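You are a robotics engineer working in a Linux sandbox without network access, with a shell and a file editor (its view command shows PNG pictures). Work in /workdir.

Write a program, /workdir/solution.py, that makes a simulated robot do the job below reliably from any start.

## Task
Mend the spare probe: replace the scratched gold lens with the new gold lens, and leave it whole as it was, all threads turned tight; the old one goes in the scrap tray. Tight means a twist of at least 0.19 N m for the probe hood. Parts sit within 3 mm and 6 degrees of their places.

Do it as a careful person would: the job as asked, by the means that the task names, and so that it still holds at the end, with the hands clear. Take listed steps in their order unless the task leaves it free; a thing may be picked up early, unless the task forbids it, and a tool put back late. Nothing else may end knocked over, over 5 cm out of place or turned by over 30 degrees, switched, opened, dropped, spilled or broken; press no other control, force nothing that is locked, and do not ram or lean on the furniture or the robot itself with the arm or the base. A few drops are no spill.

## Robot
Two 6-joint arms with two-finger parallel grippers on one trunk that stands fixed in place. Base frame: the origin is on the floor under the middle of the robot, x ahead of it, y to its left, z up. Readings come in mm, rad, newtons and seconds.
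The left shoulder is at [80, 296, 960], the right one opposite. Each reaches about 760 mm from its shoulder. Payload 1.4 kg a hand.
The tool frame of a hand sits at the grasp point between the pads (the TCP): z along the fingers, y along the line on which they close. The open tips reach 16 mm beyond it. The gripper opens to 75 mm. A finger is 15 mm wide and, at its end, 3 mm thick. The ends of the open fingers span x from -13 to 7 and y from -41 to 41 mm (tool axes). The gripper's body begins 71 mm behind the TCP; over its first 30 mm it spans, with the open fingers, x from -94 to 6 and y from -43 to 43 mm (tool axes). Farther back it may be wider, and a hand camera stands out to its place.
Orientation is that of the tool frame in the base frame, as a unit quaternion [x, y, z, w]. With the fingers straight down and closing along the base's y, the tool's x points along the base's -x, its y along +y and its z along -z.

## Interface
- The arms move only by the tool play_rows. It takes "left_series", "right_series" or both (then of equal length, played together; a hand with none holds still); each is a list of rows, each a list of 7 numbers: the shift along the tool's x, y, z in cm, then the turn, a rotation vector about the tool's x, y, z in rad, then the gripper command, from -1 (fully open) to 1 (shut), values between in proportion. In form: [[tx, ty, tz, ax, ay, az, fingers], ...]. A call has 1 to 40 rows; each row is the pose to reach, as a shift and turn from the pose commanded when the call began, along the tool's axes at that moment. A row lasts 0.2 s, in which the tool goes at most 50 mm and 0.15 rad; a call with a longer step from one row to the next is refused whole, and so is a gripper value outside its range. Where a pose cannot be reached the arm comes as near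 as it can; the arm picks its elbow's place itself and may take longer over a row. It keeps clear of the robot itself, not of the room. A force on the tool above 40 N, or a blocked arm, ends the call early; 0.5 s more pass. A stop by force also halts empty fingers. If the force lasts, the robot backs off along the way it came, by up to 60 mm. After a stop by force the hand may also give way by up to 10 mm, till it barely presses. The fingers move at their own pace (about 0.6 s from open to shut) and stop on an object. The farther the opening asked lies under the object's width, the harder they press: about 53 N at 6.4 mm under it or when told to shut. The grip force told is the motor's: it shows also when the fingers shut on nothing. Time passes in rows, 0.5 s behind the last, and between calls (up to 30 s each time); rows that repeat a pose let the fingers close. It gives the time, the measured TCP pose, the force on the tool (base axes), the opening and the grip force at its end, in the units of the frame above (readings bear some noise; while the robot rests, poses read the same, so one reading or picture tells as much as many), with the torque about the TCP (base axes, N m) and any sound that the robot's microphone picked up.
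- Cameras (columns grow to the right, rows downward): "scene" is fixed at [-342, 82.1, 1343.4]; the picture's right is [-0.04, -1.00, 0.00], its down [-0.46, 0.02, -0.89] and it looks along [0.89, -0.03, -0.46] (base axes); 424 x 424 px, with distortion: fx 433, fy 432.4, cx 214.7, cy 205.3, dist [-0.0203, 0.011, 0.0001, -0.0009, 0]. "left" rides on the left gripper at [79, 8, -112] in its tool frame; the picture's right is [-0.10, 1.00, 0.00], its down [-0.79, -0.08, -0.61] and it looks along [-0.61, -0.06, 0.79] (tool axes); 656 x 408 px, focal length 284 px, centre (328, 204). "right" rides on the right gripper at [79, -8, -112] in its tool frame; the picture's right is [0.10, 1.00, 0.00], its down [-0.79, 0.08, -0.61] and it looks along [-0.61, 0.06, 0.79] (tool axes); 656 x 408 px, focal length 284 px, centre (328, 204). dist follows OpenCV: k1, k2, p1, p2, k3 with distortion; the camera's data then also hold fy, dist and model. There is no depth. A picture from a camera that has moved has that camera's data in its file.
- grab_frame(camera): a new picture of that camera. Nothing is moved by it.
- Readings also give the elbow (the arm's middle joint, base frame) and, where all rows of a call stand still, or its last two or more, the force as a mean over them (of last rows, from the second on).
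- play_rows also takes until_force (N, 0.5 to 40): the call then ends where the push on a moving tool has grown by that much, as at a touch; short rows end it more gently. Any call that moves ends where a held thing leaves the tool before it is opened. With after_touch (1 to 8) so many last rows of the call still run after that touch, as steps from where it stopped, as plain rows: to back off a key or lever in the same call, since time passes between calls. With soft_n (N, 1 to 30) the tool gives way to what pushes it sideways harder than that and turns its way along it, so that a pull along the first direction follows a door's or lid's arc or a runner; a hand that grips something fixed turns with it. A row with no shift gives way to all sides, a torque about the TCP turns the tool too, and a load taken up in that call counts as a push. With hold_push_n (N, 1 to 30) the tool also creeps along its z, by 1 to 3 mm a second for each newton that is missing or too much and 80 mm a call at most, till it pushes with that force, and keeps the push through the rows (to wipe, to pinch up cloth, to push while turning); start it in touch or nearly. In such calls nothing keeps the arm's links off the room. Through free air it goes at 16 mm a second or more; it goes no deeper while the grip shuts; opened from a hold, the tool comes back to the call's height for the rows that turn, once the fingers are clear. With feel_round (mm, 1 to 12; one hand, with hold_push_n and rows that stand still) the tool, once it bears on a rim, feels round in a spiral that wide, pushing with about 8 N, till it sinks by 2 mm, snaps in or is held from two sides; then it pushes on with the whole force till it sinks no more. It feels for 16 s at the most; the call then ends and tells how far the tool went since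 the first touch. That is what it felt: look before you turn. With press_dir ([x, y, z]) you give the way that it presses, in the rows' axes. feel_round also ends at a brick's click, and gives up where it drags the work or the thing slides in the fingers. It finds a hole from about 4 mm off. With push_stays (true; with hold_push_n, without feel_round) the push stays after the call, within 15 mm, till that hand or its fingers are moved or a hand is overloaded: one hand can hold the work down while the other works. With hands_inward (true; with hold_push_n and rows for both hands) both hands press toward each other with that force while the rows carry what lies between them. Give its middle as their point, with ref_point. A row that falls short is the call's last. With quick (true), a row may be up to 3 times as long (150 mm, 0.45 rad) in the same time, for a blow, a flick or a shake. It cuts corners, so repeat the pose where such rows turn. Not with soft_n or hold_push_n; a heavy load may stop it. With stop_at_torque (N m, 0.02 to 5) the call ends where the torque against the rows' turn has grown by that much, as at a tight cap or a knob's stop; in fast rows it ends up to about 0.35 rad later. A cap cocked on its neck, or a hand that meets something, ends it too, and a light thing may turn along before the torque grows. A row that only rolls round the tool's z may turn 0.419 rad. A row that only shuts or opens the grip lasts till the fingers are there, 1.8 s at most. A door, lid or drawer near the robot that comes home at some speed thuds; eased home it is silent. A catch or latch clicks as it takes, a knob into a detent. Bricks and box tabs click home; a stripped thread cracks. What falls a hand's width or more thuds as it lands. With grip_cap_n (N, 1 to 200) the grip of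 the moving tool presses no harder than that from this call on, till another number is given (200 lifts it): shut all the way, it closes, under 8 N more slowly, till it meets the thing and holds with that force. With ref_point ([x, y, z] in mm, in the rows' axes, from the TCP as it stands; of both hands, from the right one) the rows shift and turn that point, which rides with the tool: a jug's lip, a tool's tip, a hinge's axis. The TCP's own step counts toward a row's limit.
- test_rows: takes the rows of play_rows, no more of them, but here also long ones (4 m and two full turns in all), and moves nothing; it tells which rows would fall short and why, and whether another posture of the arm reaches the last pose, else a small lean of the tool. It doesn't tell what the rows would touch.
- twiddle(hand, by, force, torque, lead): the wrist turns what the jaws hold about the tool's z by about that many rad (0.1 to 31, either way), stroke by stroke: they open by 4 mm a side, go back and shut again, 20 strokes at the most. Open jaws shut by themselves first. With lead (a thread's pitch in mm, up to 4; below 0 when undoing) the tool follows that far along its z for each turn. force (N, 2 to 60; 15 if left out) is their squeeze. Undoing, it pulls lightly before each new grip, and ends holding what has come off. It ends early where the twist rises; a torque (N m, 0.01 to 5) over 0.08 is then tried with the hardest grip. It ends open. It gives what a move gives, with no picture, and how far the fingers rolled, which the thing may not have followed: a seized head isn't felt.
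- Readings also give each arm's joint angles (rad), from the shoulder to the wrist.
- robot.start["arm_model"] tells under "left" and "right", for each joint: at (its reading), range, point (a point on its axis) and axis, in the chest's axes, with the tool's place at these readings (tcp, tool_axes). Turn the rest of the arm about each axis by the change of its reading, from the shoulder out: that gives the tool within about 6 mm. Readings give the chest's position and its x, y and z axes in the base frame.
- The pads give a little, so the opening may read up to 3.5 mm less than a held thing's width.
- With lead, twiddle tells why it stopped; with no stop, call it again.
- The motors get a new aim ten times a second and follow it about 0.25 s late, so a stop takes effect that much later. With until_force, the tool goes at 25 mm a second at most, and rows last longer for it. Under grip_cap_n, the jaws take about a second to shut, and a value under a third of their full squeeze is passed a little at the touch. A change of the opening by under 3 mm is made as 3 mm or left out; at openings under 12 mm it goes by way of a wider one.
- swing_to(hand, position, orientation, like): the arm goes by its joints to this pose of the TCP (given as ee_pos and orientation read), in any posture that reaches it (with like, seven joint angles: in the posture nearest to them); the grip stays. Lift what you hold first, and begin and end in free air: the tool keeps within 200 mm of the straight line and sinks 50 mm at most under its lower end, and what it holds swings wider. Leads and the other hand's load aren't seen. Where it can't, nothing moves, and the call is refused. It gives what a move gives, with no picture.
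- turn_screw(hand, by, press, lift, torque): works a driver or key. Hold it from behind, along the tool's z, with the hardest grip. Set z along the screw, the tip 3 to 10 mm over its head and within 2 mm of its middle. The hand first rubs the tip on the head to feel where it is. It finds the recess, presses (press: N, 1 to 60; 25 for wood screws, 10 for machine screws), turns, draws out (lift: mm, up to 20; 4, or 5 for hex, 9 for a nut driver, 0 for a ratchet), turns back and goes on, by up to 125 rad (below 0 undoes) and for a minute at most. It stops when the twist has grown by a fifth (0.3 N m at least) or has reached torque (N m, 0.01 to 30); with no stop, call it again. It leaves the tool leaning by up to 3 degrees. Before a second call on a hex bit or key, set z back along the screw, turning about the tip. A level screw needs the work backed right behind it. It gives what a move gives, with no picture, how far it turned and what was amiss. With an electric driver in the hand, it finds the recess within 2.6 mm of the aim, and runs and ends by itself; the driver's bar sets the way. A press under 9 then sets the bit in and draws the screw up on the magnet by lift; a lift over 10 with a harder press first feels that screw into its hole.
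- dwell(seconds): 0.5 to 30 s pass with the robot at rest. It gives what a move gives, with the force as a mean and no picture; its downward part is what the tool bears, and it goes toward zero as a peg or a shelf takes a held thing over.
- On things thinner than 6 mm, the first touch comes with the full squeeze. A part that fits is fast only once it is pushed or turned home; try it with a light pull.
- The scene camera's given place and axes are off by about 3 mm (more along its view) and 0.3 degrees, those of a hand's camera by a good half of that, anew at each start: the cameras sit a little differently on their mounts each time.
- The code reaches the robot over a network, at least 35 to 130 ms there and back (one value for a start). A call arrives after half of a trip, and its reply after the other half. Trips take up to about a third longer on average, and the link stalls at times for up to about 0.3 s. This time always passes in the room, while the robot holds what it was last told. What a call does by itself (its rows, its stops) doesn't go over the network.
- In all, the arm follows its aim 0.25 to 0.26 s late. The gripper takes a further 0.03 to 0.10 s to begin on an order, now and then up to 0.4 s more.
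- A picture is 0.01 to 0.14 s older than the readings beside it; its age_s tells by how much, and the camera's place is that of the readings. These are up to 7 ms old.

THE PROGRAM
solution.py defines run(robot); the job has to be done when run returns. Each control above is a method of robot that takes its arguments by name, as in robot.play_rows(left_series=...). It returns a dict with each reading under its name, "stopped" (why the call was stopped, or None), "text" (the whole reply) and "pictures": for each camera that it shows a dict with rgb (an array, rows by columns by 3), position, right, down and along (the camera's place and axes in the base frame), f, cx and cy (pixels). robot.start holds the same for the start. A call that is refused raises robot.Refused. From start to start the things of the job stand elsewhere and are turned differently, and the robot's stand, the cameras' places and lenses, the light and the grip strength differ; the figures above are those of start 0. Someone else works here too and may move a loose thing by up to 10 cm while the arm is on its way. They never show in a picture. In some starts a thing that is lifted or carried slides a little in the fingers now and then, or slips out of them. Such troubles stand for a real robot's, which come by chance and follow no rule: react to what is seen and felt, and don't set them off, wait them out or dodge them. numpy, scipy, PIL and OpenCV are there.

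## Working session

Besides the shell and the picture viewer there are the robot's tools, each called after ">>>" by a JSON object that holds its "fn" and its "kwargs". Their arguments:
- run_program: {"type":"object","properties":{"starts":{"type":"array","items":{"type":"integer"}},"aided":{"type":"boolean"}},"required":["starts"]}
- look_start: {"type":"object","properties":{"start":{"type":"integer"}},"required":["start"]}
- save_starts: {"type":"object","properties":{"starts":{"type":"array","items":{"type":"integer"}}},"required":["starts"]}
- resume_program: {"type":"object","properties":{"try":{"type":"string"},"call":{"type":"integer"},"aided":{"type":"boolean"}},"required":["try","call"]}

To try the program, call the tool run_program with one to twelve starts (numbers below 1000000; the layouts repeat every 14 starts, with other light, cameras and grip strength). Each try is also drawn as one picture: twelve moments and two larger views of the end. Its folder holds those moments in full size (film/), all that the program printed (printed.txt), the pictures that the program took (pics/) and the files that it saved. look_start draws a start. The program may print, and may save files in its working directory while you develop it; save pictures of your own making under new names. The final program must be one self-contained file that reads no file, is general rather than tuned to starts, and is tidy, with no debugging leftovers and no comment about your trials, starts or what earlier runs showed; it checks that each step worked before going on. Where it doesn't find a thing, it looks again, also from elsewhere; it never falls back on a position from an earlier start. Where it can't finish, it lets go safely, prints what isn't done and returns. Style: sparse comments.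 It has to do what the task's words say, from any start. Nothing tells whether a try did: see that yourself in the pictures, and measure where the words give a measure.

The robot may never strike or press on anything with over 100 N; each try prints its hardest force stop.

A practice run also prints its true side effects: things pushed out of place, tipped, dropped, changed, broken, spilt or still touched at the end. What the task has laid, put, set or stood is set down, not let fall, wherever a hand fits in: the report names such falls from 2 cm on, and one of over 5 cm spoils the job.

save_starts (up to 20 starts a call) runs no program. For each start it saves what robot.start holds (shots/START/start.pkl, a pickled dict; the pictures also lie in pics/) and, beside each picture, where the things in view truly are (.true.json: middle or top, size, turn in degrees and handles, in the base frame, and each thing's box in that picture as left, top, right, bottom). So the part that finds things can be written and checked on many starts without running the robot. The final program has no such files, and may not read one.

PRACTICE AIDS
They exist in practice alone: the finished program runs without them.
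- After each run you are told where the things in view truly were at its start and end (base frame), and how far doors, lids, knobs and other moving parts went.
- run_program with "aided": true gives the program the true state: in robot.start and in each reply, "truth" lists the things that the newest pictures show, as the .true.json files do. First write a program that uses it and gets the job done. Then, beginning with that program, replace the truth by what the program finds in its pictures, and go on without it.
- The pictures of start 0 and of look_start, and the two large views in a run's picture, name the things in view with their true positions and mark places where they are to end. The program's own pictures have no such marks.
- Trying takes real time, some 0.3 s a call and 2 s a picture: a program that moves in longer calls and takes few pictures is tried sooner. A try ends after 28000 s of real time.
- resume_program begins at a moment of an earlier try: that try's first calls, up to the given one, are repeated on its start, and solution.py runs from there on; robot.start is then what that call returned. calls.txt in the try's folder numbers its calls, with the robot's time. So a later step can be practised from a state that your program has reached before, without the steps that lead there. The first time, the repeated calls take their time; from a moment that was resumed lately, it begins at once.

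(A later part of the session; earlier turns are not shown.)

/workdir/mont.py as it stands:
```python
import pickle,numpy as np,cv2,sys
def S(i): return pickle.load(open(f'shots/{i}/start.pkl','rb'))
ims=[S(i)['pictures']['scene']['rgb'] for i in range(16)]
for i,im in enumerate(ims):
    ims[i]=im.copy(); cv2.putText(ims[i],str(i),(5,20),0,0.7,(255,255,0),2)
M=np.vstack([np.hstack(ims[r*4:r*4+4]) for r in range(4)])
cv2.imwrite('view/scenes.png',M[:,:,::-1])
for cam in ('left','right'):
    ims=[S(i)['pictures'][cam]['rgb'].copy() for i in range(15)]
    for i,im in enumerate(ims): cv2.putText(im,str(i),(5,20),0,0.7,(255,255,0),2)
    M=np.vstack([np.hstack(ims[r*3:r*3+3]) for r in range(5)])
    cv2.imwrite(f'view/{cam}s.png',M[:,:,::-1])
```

View /workdir/view/m.png

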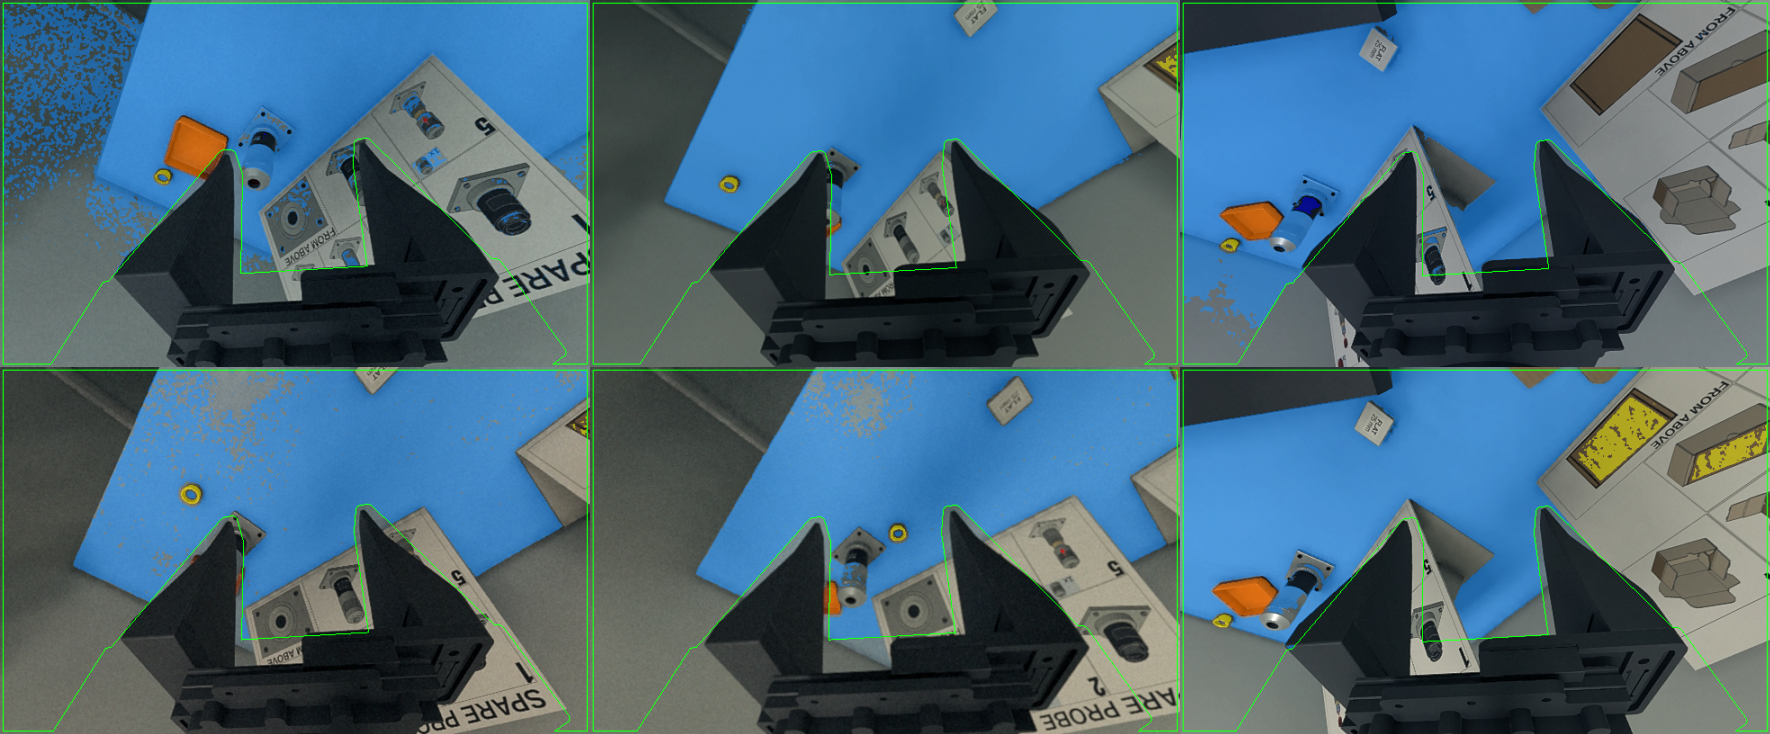

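```bash
cd /workdir && ls -la . src dev runs | head -100 && cat src/p1_arm.py
```

```text
.:
total 56
drwxr-xr-x  9 agent agent  4096 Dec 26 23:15 .
drwxr-xr-x 22 root  root   4096 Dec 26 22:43 ..
drwxr-xr-x  2 agent agent  4096 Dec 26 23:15 dev
-rw-r--r--  1 agent agent   649 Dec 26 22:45 mont.py
drwxr-xr-x  2 agent agent  4096 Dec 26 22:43 pics
drwxr-xr-x 13 agent agent  4096 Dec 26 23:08 runs
drwxr-xr-x 22 agent agent  4096 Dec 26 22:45 shots
-rw-r--r--  1 agent agent 10476 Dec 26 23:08 solution.py
drwxr-xr-x  2 agent agent  4096 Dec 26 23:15 src
drwxr-xr-x  3 agent agent  4096 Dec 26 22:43 start0
drwxr-xr-x  2 agent agent  4096 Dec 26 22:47 view

dev:
total 175824
drwxr-xr-x 2 agent agent      4096 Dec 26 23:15 .
drwxr-xr-x 9 agent agent      4096 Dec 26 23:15 ..
-rw-r--r-- 1 agent agent       982 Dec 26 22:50 an1.py
-rw-r--r-- 1 agent agent       801 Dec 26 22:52 an2.py
-rw-r--r-- 1 agent agent       729 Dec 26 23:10 an3.py
-rw-r--r-- 1 agent agent      2594 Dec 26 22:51 ba.py
-rw-r--r-- 1 agent agent      6800 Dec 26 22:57 base.py
-rw-r--r-- 1 agent agent      7221 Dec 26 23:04 edge.py
-rw-r--r-- 1 agent agent 179972551 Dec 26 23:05 geo.pkl
-rw-r--r-- 1 agent agent      1903 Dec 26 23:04 geo.py
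-rw-r--r-- 1 agent agent      2038 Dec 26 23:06 kin.py
-rw-r--r-- 1 agent agent      1226 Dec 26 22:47 mont.py
-rw-r--r-- 1 agent agent      2872 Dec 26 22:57 quick.py
-rw-r--r-- 1 agent agent      1240 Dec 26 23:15 t_find.py
-rw-r--r-- 1 agent agent       838 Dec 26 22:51 ws.py

runs:
total 52
drwxr-xr-x 13 agent agent 4096 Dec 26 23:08 .
drwxr-xr-x  9 agent agent 4096 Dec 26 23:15 ..
drwxr-xr-x  3 agent agent 4096 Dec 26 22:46 002_start5
drwxr-xr-x  4 agent agent 4096 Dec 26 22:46 003_start4
drwxr-xr-x  4 agent agent 4096 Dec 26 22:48 004_start4
drwxr-xr-x  4 agent agent 4096 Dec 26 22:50 005_start1
drwxr-xr-x  4 agent agent 4096 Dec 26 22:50 005_start4
drwxr-xr-x  4 agent agent 4096 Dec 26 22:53 006_start0
drwxr-xr-x  4 agent agent 4096 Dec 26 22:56 007_start0
drwxr-xr-x  4 agent agent 4096 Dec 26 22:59 008_start0
drwxr-xr-x  4 agent agent 4096 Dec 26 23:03 009_start0
drwxr-xr-x  4 agent agent 4096 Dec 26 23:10 010_start0
drwxr-xr-x  4 agent agent 4096 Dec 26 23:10 010_start5

src:
total 40
drwxr-xr-x 2 agent agent  4096 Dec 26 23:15 .
drwxr-xr-x 9 agent agent  4096 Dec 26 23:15 ..
-rw-r--r-- 1 agent agent  8376 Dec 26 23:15 p1_arm.py
-rw-r--r-- 1 agent agent 16676 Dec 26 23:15 p2_eye.py
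"""Replaces the scratched gold lens of the spare probe, with the left arm and its hand camera.

Lengths are in mm, poses are 4x4 matrices in the base frame. A part's own frame sits at the
middle of its top, with z along its axis.
"""
import itertools

import cv2
import numpy as np
from numpy.linalg import inv, norm
from scipy.spatial.transform import Rotation

TABLE = 740.0
UP = np.array([0.0, 0.0, 1.0])


class Trouble(Exception):
    """A step did not work."""


def turn(w):
    return cv2.Rodrigues(np.asarray(w, float))[0]


def angle_of(R):
    return Rotation.from_matrix(R).as_rotvec()


def pose(p, R=np.eye(3)):
    T = np.eye(4)
    T[:3, :3], T[:3, 3] = R, p
    return T


def apply(T, X):
    return np.asarray(X, float) @ T[:3, :3].T + T[:3, 3]


def nudged(T, d):
    return pose(T[:3, 3] + d[:3], turn(d[3:]) @ T[:3, :3])


def raised(T, dz):
    return pose(T[:3, 3] + dz * UP, T[:3, :3])


def gap(A, B):
    """The shift and turn that take pose B to pose A."""
    return np.r_[A[:3, 3] - B[:3, 3], angle_of(A[:3, :3] @ B[:3, :3].T)]


def lean(T):
    return np.degrees(np.arccos(np.clip(T[2, 2], -1, 1)))


def facing(heading, pitch):
    """The tool's axes for level jaws, with the fingers leaning from plumb toward the heading."""
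    return turn(UP * heading) @ turn([0, -pitch, 0]) @ np.diag([-1.0, 1.0, -1.0])


def read_pose(reply, hand):
    return pose(reply[hand + "_ee_pos"], Rotation.from_quat(reply[hand + "_orientation"]).as_matrix())


def row(start, goal, grip):
    step = inv(start) @ goal
    return [float(v) for v in (*step[:3, 3] / 10, *angle_of(step[:3, :3]), grip)]


# ---------------------------------------------------------------- the arm

JOINTS = [0, 1, 3, 4, 5, 6]
FRICTION = np.array([8, 30, 18, 21, 19, 15]) / 1000  # how far a joint's aim leads it, rad
LEVER = np.array([480, 450, 400, 240, 170, 40.0])


class Chain:
    def __init__(self, start):
        model, chest = start["arm_model"]["left"], np.array(start["chest position"])
        self.at = np.array(model["at"])[JOINTS]
        self.low, self.high = np.array(model["range"])[JOINTS].T
        self.point = np.array(model["point"])[JOINTS] + chest
        self.axis = np.array(model["axis"])[JOINTS]
        self.axis /= norm(self.axis, axis=1)[:, None]
        self.tool = pose(model["tcp"] + chest, Rotation.from_matrix(np.transpose(model["tool_axes"])).as_matrix())

    def forward(self, q):
        """The tool's pose and its Jacobian."""
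        T, axes, points = np.eye(4), [], []
        for axis, point, angle in zip(self.axis, self.point, q - self.at):
            axes.append(T[:3, :3] @ axis)
            points.append(apply(T, point))
            R = turn(axis * angle)
            T = T @ pose(point - R @ point, R)
        T = T @ self.tool
        return T, np.vstack([np.cross(axes, T[:3, 3] - points).T, np.transpose(axes)])

    def pose(self, q):
        return self.forward(q)[0]

    def solve(self, goal, q):
        """The joint angles for a pose, near q, or None."""
        for _ in range(40):
            T, J = self.forward(q)
            step = np.linalg.lstsq(J, gap(goal, T), rcond=None)[0]
            if np.abs(step).max() < 1e-5:
                return q
            q = q + step * min(1, 0.3 / np.abs(step).max())
            q[2] = max(q[2], 0.3)
        return None

    def bearing(self, p):
        return np.arctan2(p[1] - self.point[0, 1], p[0] - self.point[0, 0])

    def distance(self, p):
        return norm(p[:2] - self.point[0, :2])

    def room(self, q):
        """How far a posture is from the joints' ends and from a straight elbow, rad."""
        return -1.0 if q is None else min((q - self.low).min(), (self.high - q).min(), (q[2] - 0.5) / 2)


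class Arm:
    """Moves the left arm joint by joint, leading each joint by what its friction takes."""

    def __init__(self, robot):
        self.robot = robot
        self.chain = Chain(robot.start)
        self.error = np.zeros(6)
        self.lead = np.array([-FRICTION, FRICTION])
        self.grip = -1.0
        self.take(robot.start)
        self.aim = self.q.copy()

    def take(self, reply):
        self.reading = read_pose(reply, "left")
        self.width = reply["left_gripper_width"]
        self.twist = reply["left_ft_torque"][2]
        q = np.array(reply["left_joint angles"])[JOINTS]
        T, J = self.chain.forward(q)
        self.q = q + J[:3].T @ np.linalg.solve(J[:3] @ J[:3].T + 3e4 * np.eye(3), gap(self.reading, T)[:3])

    @property
    def tool(self):
        return self.chain.pose(self.q + self.error)

    def solve(self, goal, near=None):
        if near is None:
            bearing = self.chain.bearing(goal[:3, 3])
            roll = np.arctan2(goal[1, 1], goal[0, 1]) - np.pi / 2 - bearing
            near = np.array([-bearing, 0.7, 1.3, 0.9, 1.57, (roll + np.pi) % (2 * np.pi) - np.pi])
        q = self.chain.solve(goal, near + self.error)
        return None if q is None else q - self.error

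    def room(self, goal):
        return self.chain.room(self.solve(goal))

    def play(self, aims, **options):
        """Plays joint aims as rows; tells whether they all ran."""
        path = [self.aim]
        for aim in aims:
            aim = np.clip(aim, self.chain.low + 0.01, self.chain.high - 0.01)
            step = gap(self.chain.pose(aim), self.chain.pose(path[-1]))
            n = 1 + int(max(norm(step[:3]) / 42, norm(step[3:]) / 0.135))
            path += list(np.linspace(path[-1], aim, n + 1)[1:])
        for i in range(1, len(path), 40):
            start, part = self.chain.pose(self.aim), path[i:i + 40]
            reply = self.robot.play_rows(left_series=[row(start, self.chain.pose(q), self.grip) for q in part], **options)
            self.take(reply)
            self.aim = part[-1]
            if reply["stopped"] or "out of reach" in reply["text"]:
                self.aim = self.q.copy()
                return False
        return True

    def leads(self, way):
        return self.lead.mean(0) + way * (self.lead[1] - self.lead[0]) / 2

    def follow(self, goals, **options):
        qs = [self.q]
        for goal in goals:
            qs.append(self.solve(goal, qs[-1]))
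            if qs[-1] is None:
                raise Trouble("a place is out of the arm's reach")
        ways = np.clip(np.diff(qs, axis=0) * LEVER * len(goals) / 1.5, -1, 1)
        aims = [self.q + 0.7 * self.leads(ways[0])] + [q + self.leads(way) for q, way in zip(qs[1:], ways)]
        return self.play(aims + aims[-1:], **options)

    def move(self, goal, step=20.0):
        start = self.tool
        d = gap(goal, start)
        n = 2 + int(max(norm(d[:3]) / step, norm(d[3:]) / 0.1))
        return self.follow([nudged(start, d * k / n) for k in range(1, n + 1)])

    def settle(self, goal, within=0.7, tries=8):
        """Creeps up on a pose in free air, sparing the joints that need not move."""
        weight = np.array([1, 1, 0.5, 45, 45, 25])
        effort = np.array([110, 70, 110, 25, 25, 5.0])
        for _ in range(tries):
            T, J = self.chain.forward(self.q + self.error)
            miss, J = gap(goal, T) * weight, J * weight[:, None]
            if norm(miss[:3]) < within and norm(miss[3:]) < 0.6 + within / 3:
                break
            best = None
            for moving in itertools.product((0, 1), repeat=6):
                A = J * moving
                d = np.linalg.solve(A.T @ A + np.diag(effort * 0.05) ** 2, A.T @ miss)
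                cost = norm(miss - A @ d) ** 2 + np.dot(moving, (effort * 0.005) ** 2)
                if best is None or cost < best[0]:
                    best = cost, d
            d, start, before = best[1], self.aim, self.q
            way = np.sign(d)
            aim = self.q + self.leads(way) + 0.8 * d
            self.play([start + (aim - start) * k for k in (0.5, 0.8, 1, 1)])
            for j in np.flatnonzero(way):
                side = int(way[j] > 0)
                seen = way[j] * (self.aim - self.q)[j]
                if way[j] * (self.q - before)[j] < 0.001:
                    seen += 0.001
                self.lead[side, j] = way[j] * np.clip(seen, 0.3 * FRICTION[j] - 0.004, 1.5 * FRICTION[j] + 0.012)

    def relax(self):
        self.play([self.q + self.leads(0)] * 2)

    def jaws(self, width, force=200):
        self.grip = 1 - width / 37.5
        self.play([self.aim], grip_cap_n=force)
```

```bash
cd /workdir && cat src/p2_eye.py
```

```text
# ---------------------------------------------------------------- shapes

def circle(z, r, n, at=(0, 0)):
    a = (np.arange(n) + 0.5) * 2 * np.pi / n
    return np.c_[at[0] + r * np.cos(a), at[1] + r * np.sin(a), np.full(n, z)], np.c_[-np.sin(a), np.cos(a), 0 * a]


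def line(p, q, n):
    p, q = np.array(p, float), np.array(q, float)
    return np.linspace(p, q, n + 2)[1:-1], np.tile((q - p) / norm(q - p), (n, 1))


class Shape:
    """A turned part: solids (z0, z1, r0, r1), rims (z, r) and straight flanks (z0, z1, r)."""

    def __init__(self, solids, rims=(), flanks=()):
        self.solids, self.rims, self.flanks = list(solids), list(rims), list(flanks)

    def put(self, other, z, seen=True):
        self.solids += [(a + z, b + z, r, s) for a, b, r, s in other.solids]
        if seen:
            self.rims += [(a + z, r) for a, r in other.rims]
            self.flanks += [(a + z, b + z, r) for a, b, r in other.flanks]
        return self

    def curves(self, eye):
        found = [circle(z, r, 48) for z, r in self.rims]
        for z0, z1, r in self.flanks:
            for side in (-1, 1):
                a = np.arctan2(eye[1], eye[0]) + side * np.arccos(min(0.99, r / norm(eye[:2])))
                x, y = r * np.cos(a), r * np.sin(a)
                found.append(line([x, y, z0], [x, y, z1], int((z1 - z0) / 3)))
        return found

    def edges(self, eye):
        """Points on the edges that are seen from the eye, and the edges' directions."""
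        X, D = (np.vstack(part) for part in zip(*self.curves(eye)))
        z, r = np.hstack([np.linspace([z0, r0], [z1, r1], 2 + int((z1 - z0) / 1.5)).T for z0, z1, r0, r1 in self.solids])
        rise = z - X[:, 2:]
        ray = X[:, None, :2] + (rise / (eye[2] - X[:, 2:]))[..., None] * (eye[:2] - X[:, None, :2])
        margin = np.where(norm(X[:, :2], axis=1, keepdims=True) > 28, 1.2, -0.15)
        seen = ~((rise > 0.3) & (norm(ray, axis=2) < r + margin)).any(1)
        return X[seen], D[seen]

    def hull(self):
        return np.vstack([circle(z, r, 24)[0] for z0, z1, r0, r1 in self.solids for z, r in ((z0, r0), (z1, r1))])


PLATE, PLATE_TOP = np.array([44.3, 34.4]), 6.7
SCREWS = np.array([[1, 1], [-1, 1], [-1, -1], [1, -1]]) * [36.15, 26.1]
SEAT, RING_STEP, SPIGOT = 74.7, 15.0, 6.0
HOOD_TOP, HOOD_HEIGHT, THREAD = 129.4, 64.8, 4.0

RING = Shape([(-15, 0, 15, 15), (-21, -15, 11, 11)], [(-0.2, 15), (-0.2, 11.3), (-15, 15)], [(-15, 0, 15)])
PAIR = Shape([(-30, 0, 15, 15), (-36, -30, 11, 11)], RING.rims + [(-30, 15)], [(-30, 0, 15)])
HOOD = Shape([(-64.8, -7.15, 22.2, 22.2), (-7.15, 0, 22.2, 14.1)],
             [(0, 8.68), (0, 14.1), (-7.15, 22.2), (-64.8, 22.2)], [(-64.8, -48, 22.2)])


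class Probe(Shape):
    """The probe's fixed body, in a frame on the table under its axis."""

    def __init__(self, rings=0):
        super().__init__([(PLATE_TOP, 21.15, 26.85, 26.85), (21.15, 67, 20.75, 20.75), (67, SEAT, 20.75, 16.5)],
                         [(21.15, 26.85), (21.15, 20.75)], [(21.15, 64, 20.75)])
        if rings:
            top = SEAT + rings * RING_STEP
            self.solids += [(SEAT, top, 15, 15)]
            self.rims += [(SEAT + k * RING_STEP, 15) for k in range(rings)] + [(top - 0.2, 15), (top - 0.2, 11.3)]
            self.flanks += [(SEAT, top, 15)]

    def curves(self, eye):
        found = super().curves(eye)
        corners = np.c_[np.sign(SCREWS) * PLATE, np.full(4, PLATE_TOP)]
        for k, screw in enumerate(SCREWS):
            found.append(line(corners[k], corners[k - 1], 12))
            X, D = circle(PLATE_TOP, 3.3, 20, screw)
            X[(X[:, :2] - screw) @ (eye[:2] - screw) < 0, 2] += 4.6
            found.append((X, D))
        return found


# ---------------------------------------------------------------- pictures

FINGER = [(5, -1, 17), (-11, -1, 17), (5, 4.5, 17), (-11, 4.5, 17), (7, -1, -71), (-70, -1, -71),
          (7, 24, -71), (-70, 24, -71), (7, 14, -30)]
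HAND = [(x, y, z) for x in (7, -94) for y in (-62, 62) for z in (-66, -90)]


class View:
    """A picture of the hand camera, and where that camera was."""

    def __init__(self, picture, arm):
        self.rgb = cv2.GaussianBlur(picture["rgb"].astype(np.float32), (0, 0), 0.6)
        self.f, self.centre = picture["f"], np.array([picture["cx"], picture["cy"]])
        axes = Rotation.from_matrix(np.c_[picture["right"], picture["down"], picture["along"]]).as_matrix()
        self.camera = pose(picture["position"], axes)
        self.mount = inv(arm.reading) @ self.camera
        self.open = cv2.erode(np.ones(self.rgb.shape[:2], np.uint8), np.ones((7, 7)), borderValue=0)
        for side in (-1, 1):
            self.cover(apply(arm.reading, np.add(FINGER, [0, arm.width / 2, 0]) * [1, side, 1]))
        self.cover(apply(arm.reading, HAND))

    def project(self, X):
        Y = apply(inv(self.camera), X)
        return self.centre + self.f * Y[..., :2] / np.maximum(Y[..., 2:], 5)

    def on_level(self, u, z):
        ray = np.c_[(np.reshape(u, (-1, 2)) - self.centre) / self.f, np.ones(np.size(u) // 2)] @ self.camera[:3, :3].T
        return self.camera[:3, 3] + ray * (z - self.camera[2, 3]) / np.minimum(ray[:, 2:], -0.02)

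    def cover(self, X):
        hull = cv2.convexHull(np.round(self.project(X)).astype(np.int32))
        cv2.fillConvexPoly(self.open, hull, 0)
        cv2.polylines(self.open, [hull], True, 0, 5)

    def pick(self, image, u):
        """An image's values at some points; 0 outside it."""
        x, y = np.moveaxis(np.round(u).astype(int), -1, 0)
        inside = (x >= 0) & (x < image.shape[1]) & (y >= 0) & (y < image.shape[0])
        return image[y * inside, x * inside] * inside

    def outline(self, shape, T):
        X, D = shape.edges(apply(inv(T), self.camera[:3, 3]))
        u = self.project(apply(T, X))
        along = self.project(apply(T, X + 0.1 * D)) - u
        along /= norm(along, axis=1)[:, None] + 1e-9
        seen = self.pick(self.open, u) > 0
        return X[seen], u[seen], along[seen] @ [[0, 1], [-1, 0]]

    def nearest_edges(self, u, normal, reach):
        d = np.arange(-reach - 1, reach + 1.01, 0.5)
        profile = 0
        for k in (-1, 0, 1):
            m = (u[:, None] + d[:, None] * normal[:, None] + k * normal[:, None, ::-1] * [1, -1]).astype(np.float32)
            profile = profile + cv2.remap(self.rgb, m[..., 0], m[..., 1], cv2.INTER_CUBIC) / 3
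        slope = norm(profile[:, 2:] - profile[:, :-2], axis=2)
        left, middle, right = slope[:, :-2], slope[:, 1:-1], slope[:, 2:]
        merit = ((middle >= right) & (middle > left)) * np.minimum(middle, 30) * np.exp(-1.4 * (d[2:-2] / reach) ** 2)
        best = np.arange(len(u)), merit.argmax(1)
        a, b, c = left[best], middle[best], right[best]
        offset = d[2:-2][best[1]] + 0.25 * np.clip((a - c) / np.minimum(a - 2 * b + c, -1e-6), -1, 1)
        return u + offset[:, None] * normal, np.clip((b - 2.5) / 8, 0, 1) * (merit[best] > 0)

    def best_shift(self, shape, T, reach):
        """The sideways shift of a shape, within so many pixels, at which its edges match best."""
        _, u, normal = self.outline(shape, T)
        pad = ((reach, reach), (reach, reach), (0, 0))
        smooth = cv2.GaussianBlur(self.rgb, (0, 0), 0.8)
        gx, gy = (np.pad(cv2.Sobel(smooth, -1, *d) / 8 * self.open[..., None], pad) for d in ((1, 0), (0, 1)))
        match = np.zeros((2 * reach + 1, 2 * reach + 1))
        for (x, y), (nx, ny) in zip(np.round(u).astype(int), normal):
            box = np.s_[y:y + 2 * reach + 1, x:x + 2 * reach + 1]
            across, along = norm(gx[box] * nx + gy[box] * ny, axis=2), norm(gx[box] * ny - gy[box] * nx, axis=2)
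            match += (across - along) / (across + along + 4)
        y, x = np.unravel_index(match.argmax(), match.shape)
        depth = apply(inv(self.camera), apply(T, shape.hull().mean(0)))[2]
        return self.camera[:3, :2] @ [x - reach, y - reach] * depth / self.f

    def refine(self, shape, T, spread, d):
        prior, score = inv(spread), 0.0
        information = prior
        for reach in (6, 4, 3, 2, 2):
            X, u, normal = self.outline(shape, nudged(T, d))
            if len(X) < 30:
                return 0.0, d, spread
            edge, strength = self.nearest_edges(u, normal, reach)

            def misses(d):
                return ((self.project(apply(nudged(T, d), X)) - edge) * normal).sum(1)

            r = misses(d)
            J = np.transpose([(misses(d + e) - r) / e.sum() for e in np.diag([1e-2] * 3 + [1e-4] * 3)])
            for k in range(5):
                weight = strength / (1 + (r / (reach / 5 * (1 + 2 * (k == 0)))) ** 2) / 0.7 ** 2
                information = prior + J.T * weight @ J
                d = d - np.linalg.solve(information, prior @ d + J.T @ (weight * r))
                r = misses(d)
            score = np.mean((np.abs(r) < 0.7) & (strength > 0.1))
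        return score, d, inv(information)

    def fit(self, shape, T, spread, reach=12):
        """Fits a shape's edges near pose T. Gives the share that match, the correction and its spread."""
        best = self.refine(shape, T, spread, np.zeros(6))
        if best[0] < 0.75:
            shift = self.best_shift(shape, T, reach)
            for depth in (0, -4, 4):
                start = np.r_[shift + depth * (T[:3, 3] - self.camera[:3, 3]) / norm(T[:3, 3] - self.camera[:3, 3]), 0, 0, 0]
                best = max(best, self.refine(shape, T, spread, start), key=lambda fit: fit[0])
        return best

    def dark_spots(self):
        """The middles of round dark spots, and their radii in pixels."""
        grey = self.rgb[..., 1]
        around = cv2.morphologyEx(grey, cv2.MORPH_CLOSE, np.ones((45, 45)))
        dark = ((grey < 0.5 * around) & (self.open > 0)).astype(np.uint8)
        spots = []
        for contour in cv2.findContours(dark, cv2.RETR_LIST, cv2.CHAIN_APPROX_NONE)[0]:
            if len(contour) >= 6:
                (x, y), (a, b), _ = cv2.fitEllipse(contour)
                if 2 < max(a, b) < 70 and min(a, b) > 0.35 * max(a, b) and cv2.contourArea(contour) > 0.6 * a * b:
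                    spots.append((x, y, (max(a, b) + 1) / 2))
        return np.reshape(spots, (-1, 3))

    def spots_of(self, spots, z, radius):
        """Where the dark spots of about that radius lie on a level."""
        X = self.on_level(spots[:, :2], z)
        size = spots[:, 2] * apply(inv(self.camera), X)[:, 2] / self.f / radius
        return X[(size > 0.7) & (size < 1.45)]

    def colour(self, name):
        hue, saturation, value = cv2.split(cv2.cvtColor(cv2.GaussianBlur(self.rgb, (0, 0), 0.8) / 255, cv2.COLOR_RGB2HSV))
        low, high, least = {"gold": (34, 72, 0.4), "orange": (8, 32, 0.5), "red": (335, 368, 0.4),
                            "blue": (208, 240, 0.6), "table": (180, 230, 0.12)}[name]
        match = ((hue - low) % 360 < high - low) & (saturation > least) & (value > 0.08)
        if name == "table":
            match &= (saturation < 0.55) & (value > 0.2)
        return (match & (self.open > 0)).astype(np.uint8)

    def patches(self, name, least):
        """The outlines of a colour's patches, largest first."""
        mask = cv2.morphologyEx(self.colour(name), cv2.MORPH_CLOSE, np.ones((3, 3)))
        hulls = [cv2.convexHull(c) for c in cv2.findContours(mask, cv2.RETR_EXTERNAL, cv2.CHAIN_APPROX_SIMPLE)[0]]
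        return sorted((h[:, 0] for h in hulls if cv2.contourArea(h) > least), key=cv2.contourArea, reverse=True)

    def footprint(self, patch, z0, z1):
        """The middle, sides and heading of the upright thing that shows as this patch."""
        low, high = (cv2.convexHull(self.on_level(patch, z)[:, :2].astype(np.float32)) for z in (z0, z1))
        area, both = cv2.intersectConvexConvex(low, high)
        if area <= 0:
            return np.zeros(2), np.zeros(2), 0.0
        middle, sides, heading = cv2.minAreaRect(both)
        return np.array(middle), np.array(sides), np.radians(heading)


def spread_of(shift, degrees, axes=np.eye(3)):
    A = np.kron(np.eye(2), axes)
    return A @ np.diag(np.r_[shift, np.radians(degrees)] ** 2) @ A.T


class Tracker:
    """A Kalman filter for the probe's place, the joints' offsets and play, and the camera's seat."""

    PLACE, OFFSET, PLAY, SEATING = np.s_[:3], np.s_[3:9], np.s_[9:15], np.s_[15:]
    SAG = np.array([0, -40, 50, -45, 0, 0]) / 1000
    SLACK = np.array([3, 1, 1.5, 2, 3, 3]) / 1000

    def __init__(self, arm):
        self.arm, self.q = arm, arm.q
        self.x = np.r_[0, 0, 0, self.SAG, np.zeros(12)]
        self.spread = np.diag(np.r_[40, 40, 0.2, np.array([20, 20, 25, 25, 35, 35]) / 1000, self.SLACK, 2, 2, 2.5, [0.004] * 3] ** 2)
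        arm.error = self.SAG.copy()

    def probe(self, x=None):
        x = self.x if x is None else x
        return pose([x[0], x[1], TABLE], turn(UP * x[2]))

    def camera(self, x=None):
        x = self.x if x is None else x
        return self.arm.chain.pose(self.arm.q + x[self.OFFSET] + x[self.PLAY]) @ self.seat(x)

    def seat(self, x=None):
        return nudged(self.mount, (self.x if x is None else x)[self.SEATING])

    def look(self):
        view = View(self.arm.robot.grab_frame(camera="left")["pictures"]["left"], self.arm)
        self.mount = getattr(self, "mount", view.mount)
        moved, self.q = np.abs(self.arm.q - self.q), self.arm.q
        keep, noise = np.ones(21), np.zeros(21)
        keep[self.PLAY] = np.exp(-moved / 0.008)
        noise[self.PLAY] = self.SLACK ** 2 * (1.05 - keep[self.PLAY] ** 2)
        noise[self.OFFSET] = (np.array([1, 8, 8, 10, 2, 1]) / 1000 * moved[:4].max()) ** 2
        self.x, self.spread = self.x * keep, self.spread * np.outer(keep, keep) + np.diag(noise)
        self.arm.error = self.x[self.OFFSET] + self.x[self.PLAY]
        view.camera = self.camera()
        return view

    def measure(self, view, shape, place=None, reach=12):
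        """Fits the probe in a view; gives the share of edges that match, and the filter's new state."""
        x = self.x.copy()
        if place is not None:
            x[self.PLACE] = place
        T = self.probe(x)
        J = np.transpose([gap(view.camera @ inv(self.camera(x + e)) @ self.probe(x + e), T) / 1e-5 for e in np.eye(21) * 1e-5])
        before = J @ self.spread @ J.T
        score, d, after = view.fit(shape, T, before, reach)
        gain = self.spread @ J.T @ inv(before)
        seen = inv(view.camera) @ nudged(T, d)
        for _ in range(3):
            x += gain @ gap(view.camera @ seen, view.camera @ inv(self.camera(x)) @ self.probe(x))
        return score, x, self.spread - gain @ (before - after) @ gain.T

    def accept(self, view, x, spread):
        self.x, self.spread = x, (spread + spread.T) / 2
        self.arm.error = x[self.OFFSET] + x[self.PLAY]
        view.camera = self.camera()

    def find_probe(self, view):
        """Looks for the hood's hole above two of the plate's screws."""
        spots, tried, best = view.dark_spots(), [], (0.55,)
        screws = view.spots_of(spots, TABLE + 9, 3.7)[:, :2]
        for hole in view.spots_of(spots, TABLE + HOOD_TOP, 8.7)[:, :2]:
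            near = screws[norm(screws - hole, axis=1) < 75]
            for (a, b), (m, n) in itertools.product(itertools.combinations(near, 2), itertools.permutations(SCREWS, 2)):
                yaw = np.arctan2(*(b - a)[::-1]) - np.arctan2(*(n - m)[::-1])
                middle = (a + b) / 2 - turn(UP * yaw)[:2, :2] @ (m + n) / 2
                place = np.r_[middle, (yaw + np.pi / 2) % np.pi - np.pi / 2]
                if abs(norm(b - a) / norm(n - m) - 1) > 0.12 or norm(middle - hole) > 22:
                    continue
                if any(norm((place - old) * [1, 1, 50]) < 8 for old in tried):
                    continue
                tried.append(place)
                tilt = np.r_[(hole - middle) / HOOD_TOP @ [[0, 1], [-1, 0]], 0]
                shape = Probe().put(HOOD, HOOD_TOP)
                score, d, _ = view.refine(shape, self.probe(place), spread_of([20] * 3, [5] * 3), np.r_[0, 0, 0, tilt])
                best = max(best, (score, place, inv(view.camera) @ nudged(self.probe(place), d)), key=lambda fit: fit[0])
        if len(best) == 1:
            return False
        x = np.r_[best[1], self.x[3:]]
        for _ in range(4):
            T = inv(self.camera(x)) @ self.probe(x)
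            J = np.transpose([gap(inv(self.camera(x + e)) @ self.probe(x + e), T) / 1e-5 for e in np.eye(21) * 1e-5])
            x += self.spread @ J.T @ np.linalg.solve(J @ self.spread @ J.T, gap(best[2], T))
        self.accept(view, x, self.spread)
        self.accept(view, *self.measure(view, Probe().put(HOOD, HOOD_TOP))[1:])
        return True
```

```bash
cd /workdir && cat dev/mont.py dev/t_find.py && cat shots/0/pics/*left*.true.json | head -150 && ls runs/010_start0 runs/010_start0/* | head -40
```

```text
import sys,glob,cv2,numpy as np,os
def mont(files,out,cols=3,crop=None,scale=1.0,gain=1.5):
    ims=[]
    for f in files:
        im=cv2.imread(f) if isinstance(f,str) else f
        if crop: im=im[crop[1]:crop[3],crop[0]:crop[2]]
        im=cv2.resize(im,None,fx=scale,fy=scale,interpolation=cv2.INTER_CUBIC if scale>1 else cv2.INTER_AREA)
        im=np.clip(im.astype(np.float32)*gain,0,255).astype(np.uint8)
        if isinstance(f,str): cv2.putText(im,os.path.basename(f)[:-4],(3,14),0,0.45,(0,255,255),1)
        ims.append(im)
    h=max(i.shape[0] for i in ims); w=max(i.shape[1] for i in ims)
    ims=[cv2.copyMakeBorder(i,0,h-i.shape[0],0,w-i.shape[1],0) for i in ims]
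    while len(ims)%cols: ims.append(np.zeros_like(ims[0]))
    cv2.imwrite(out,np.vstack([np.hstack(ims[i:i+cols]) for i in range(0,len(ims),cols)]))
if __name__=='__main__':
    import argparse
    p=argparse.ArgumentParser(); p.add_argument('files',nargs='+'); p.add_argument('-o',default='/workdir/view/m.png'); p.add_argument('-c',type=int,default=3)
    p.add_argument('--crop',type=int,nargs=4); p.add_argument('-s',type=float,default=1); p.add_argument('-g',type=float,default=1.5)
    a=p.parse_args(); mont(a.files,a.o,a.c,a.crop,a.s,a.g)
import pickle,json,time,sys
exec(open('/workdir/src/p1_arm.py').read()+open('/workdir/src/p2_eye.py').read())
np.set_printoptions(precision=1,suppress=True,linewidth=160)
sys.path.insert(0,'/workdir/dev'); from mont import mont
class Fake:
    def __init__(s,st): s.start=st
    def grab_frame(s,camera): return s.start
ims=[]
for i in range(20):
    st=pickle.load(open(f'/workdir/shots/{i}/start.pkl','rb')); arm=Arm(Fake(st)); tr=Tracker(arm); v=tr.look()
    T={t['name']:t['centre'] for t in json.load(open(f'/workdir/shots/{i}/pics/000_left.true.json'))['things'] if 'centre' in t}
    t=time.time(); ok=tr.find_probe(v)
    print(i,ok,tr.x[:2]-T['probe hood'][:2],np.degrees(tr.x[2]).round(1),1000*tr.x[3:9],round(time.time()-t,1), tr.measure(v,Probe().put(HOOD,HOOD_TOP))[0].round(2) if ok else '')
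    im=st['pictures']['left']['rgb'][...,::-1].copy()
    for n,c in (('table',(255,128,0)),('gold',(0,255,255)),('orange',(0,128,255)),('red',(0,0,255)),('blue',(255,0,0))):
        m=v.colour(n)>0; im[m]=im[m]*.6+np.array(c)*.4
    cv2.drawContours(im,cv2.findContours(v.open,cv2.RETR_LIST,cv2.CHAIN_APPROX_NONE)[0],-1,(0,255,0),1); ims.append(im)
mont([ims[i] for i in (0,1,3,10,13,17)],'/workdir/view/m.png',3,gain=1.2,scale=.9)
{"time_s": 0.0, "things": [{"name": "gold lens", "centre": [500.0, -53.0, 750.0], "size": [30.0, 30.0, 21.0], "yaw": 78.0, "tilt": 0, "foot_top_z": [740.0, 761.0], "box": [170, 187, 192, 206]}, {"name": "red stop ring", "centre": [442.0, 159.0, 849.0], "size": [30.0, 30.0, 21.0], "yaw": -45.0, "tilt": 0, "foot_top_z": [839.0, 860.0], "box": [276, 198, 289, 205]}, {"name": "probe hood", "centre": [442.0, 159.0, 837.0], "size": [44.0, 44.0, 65.0], "yaw": -45.0, "tilt": 0, "foot_top_z": [805.0, 869.0], "box": [265, 160, 305, 214]}, {"name": "scrap tray", "top": [450.0, 34.0, 743.0], "size": [92.0, 76.0], "yaw": -38.0}, {"name": "leaflet", "centre": [553.0, 325.0, 873.0], "size": [420.0, 193.0, 265.0], "yaw": -47.0, "tilt": 0, "foot_top_z": [740.0, 1005.0], "box": [287, 59, 656, 354]}, {"name": "scrap tray", "centre": [450.0, 34.0, 752.0], "size": [100.0, 85.0, 24.0], "yaw": -38.0, "tilt": 0, "foot_top_z": [740.0, 764.0], "box": [182, 128, 255, 200]}]}runs/010_start0/calls.txt
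runs/010_start0/film.png
runs/010_start0/log.pkl
runs/010_start0/printed.txt
runs/010_start0/solution.py

runs/010_start0:
calls.txt
film
film.png
log.pkl
pics
printed.txt
solution.py

runs/010_start0/film:
00_0s.png
01_22s.png
02_42s.png
03_68s.png
04_94s.png
05_120s.png
06_142s.png
07_179s.png
08_225s.png
09_280s.png
10_328s.png
11_395s.png

runs/010_start0/pics:
000_left.json
000_left.png
000_right.json
000_right.png
000_scene.json
000_scene.png
```

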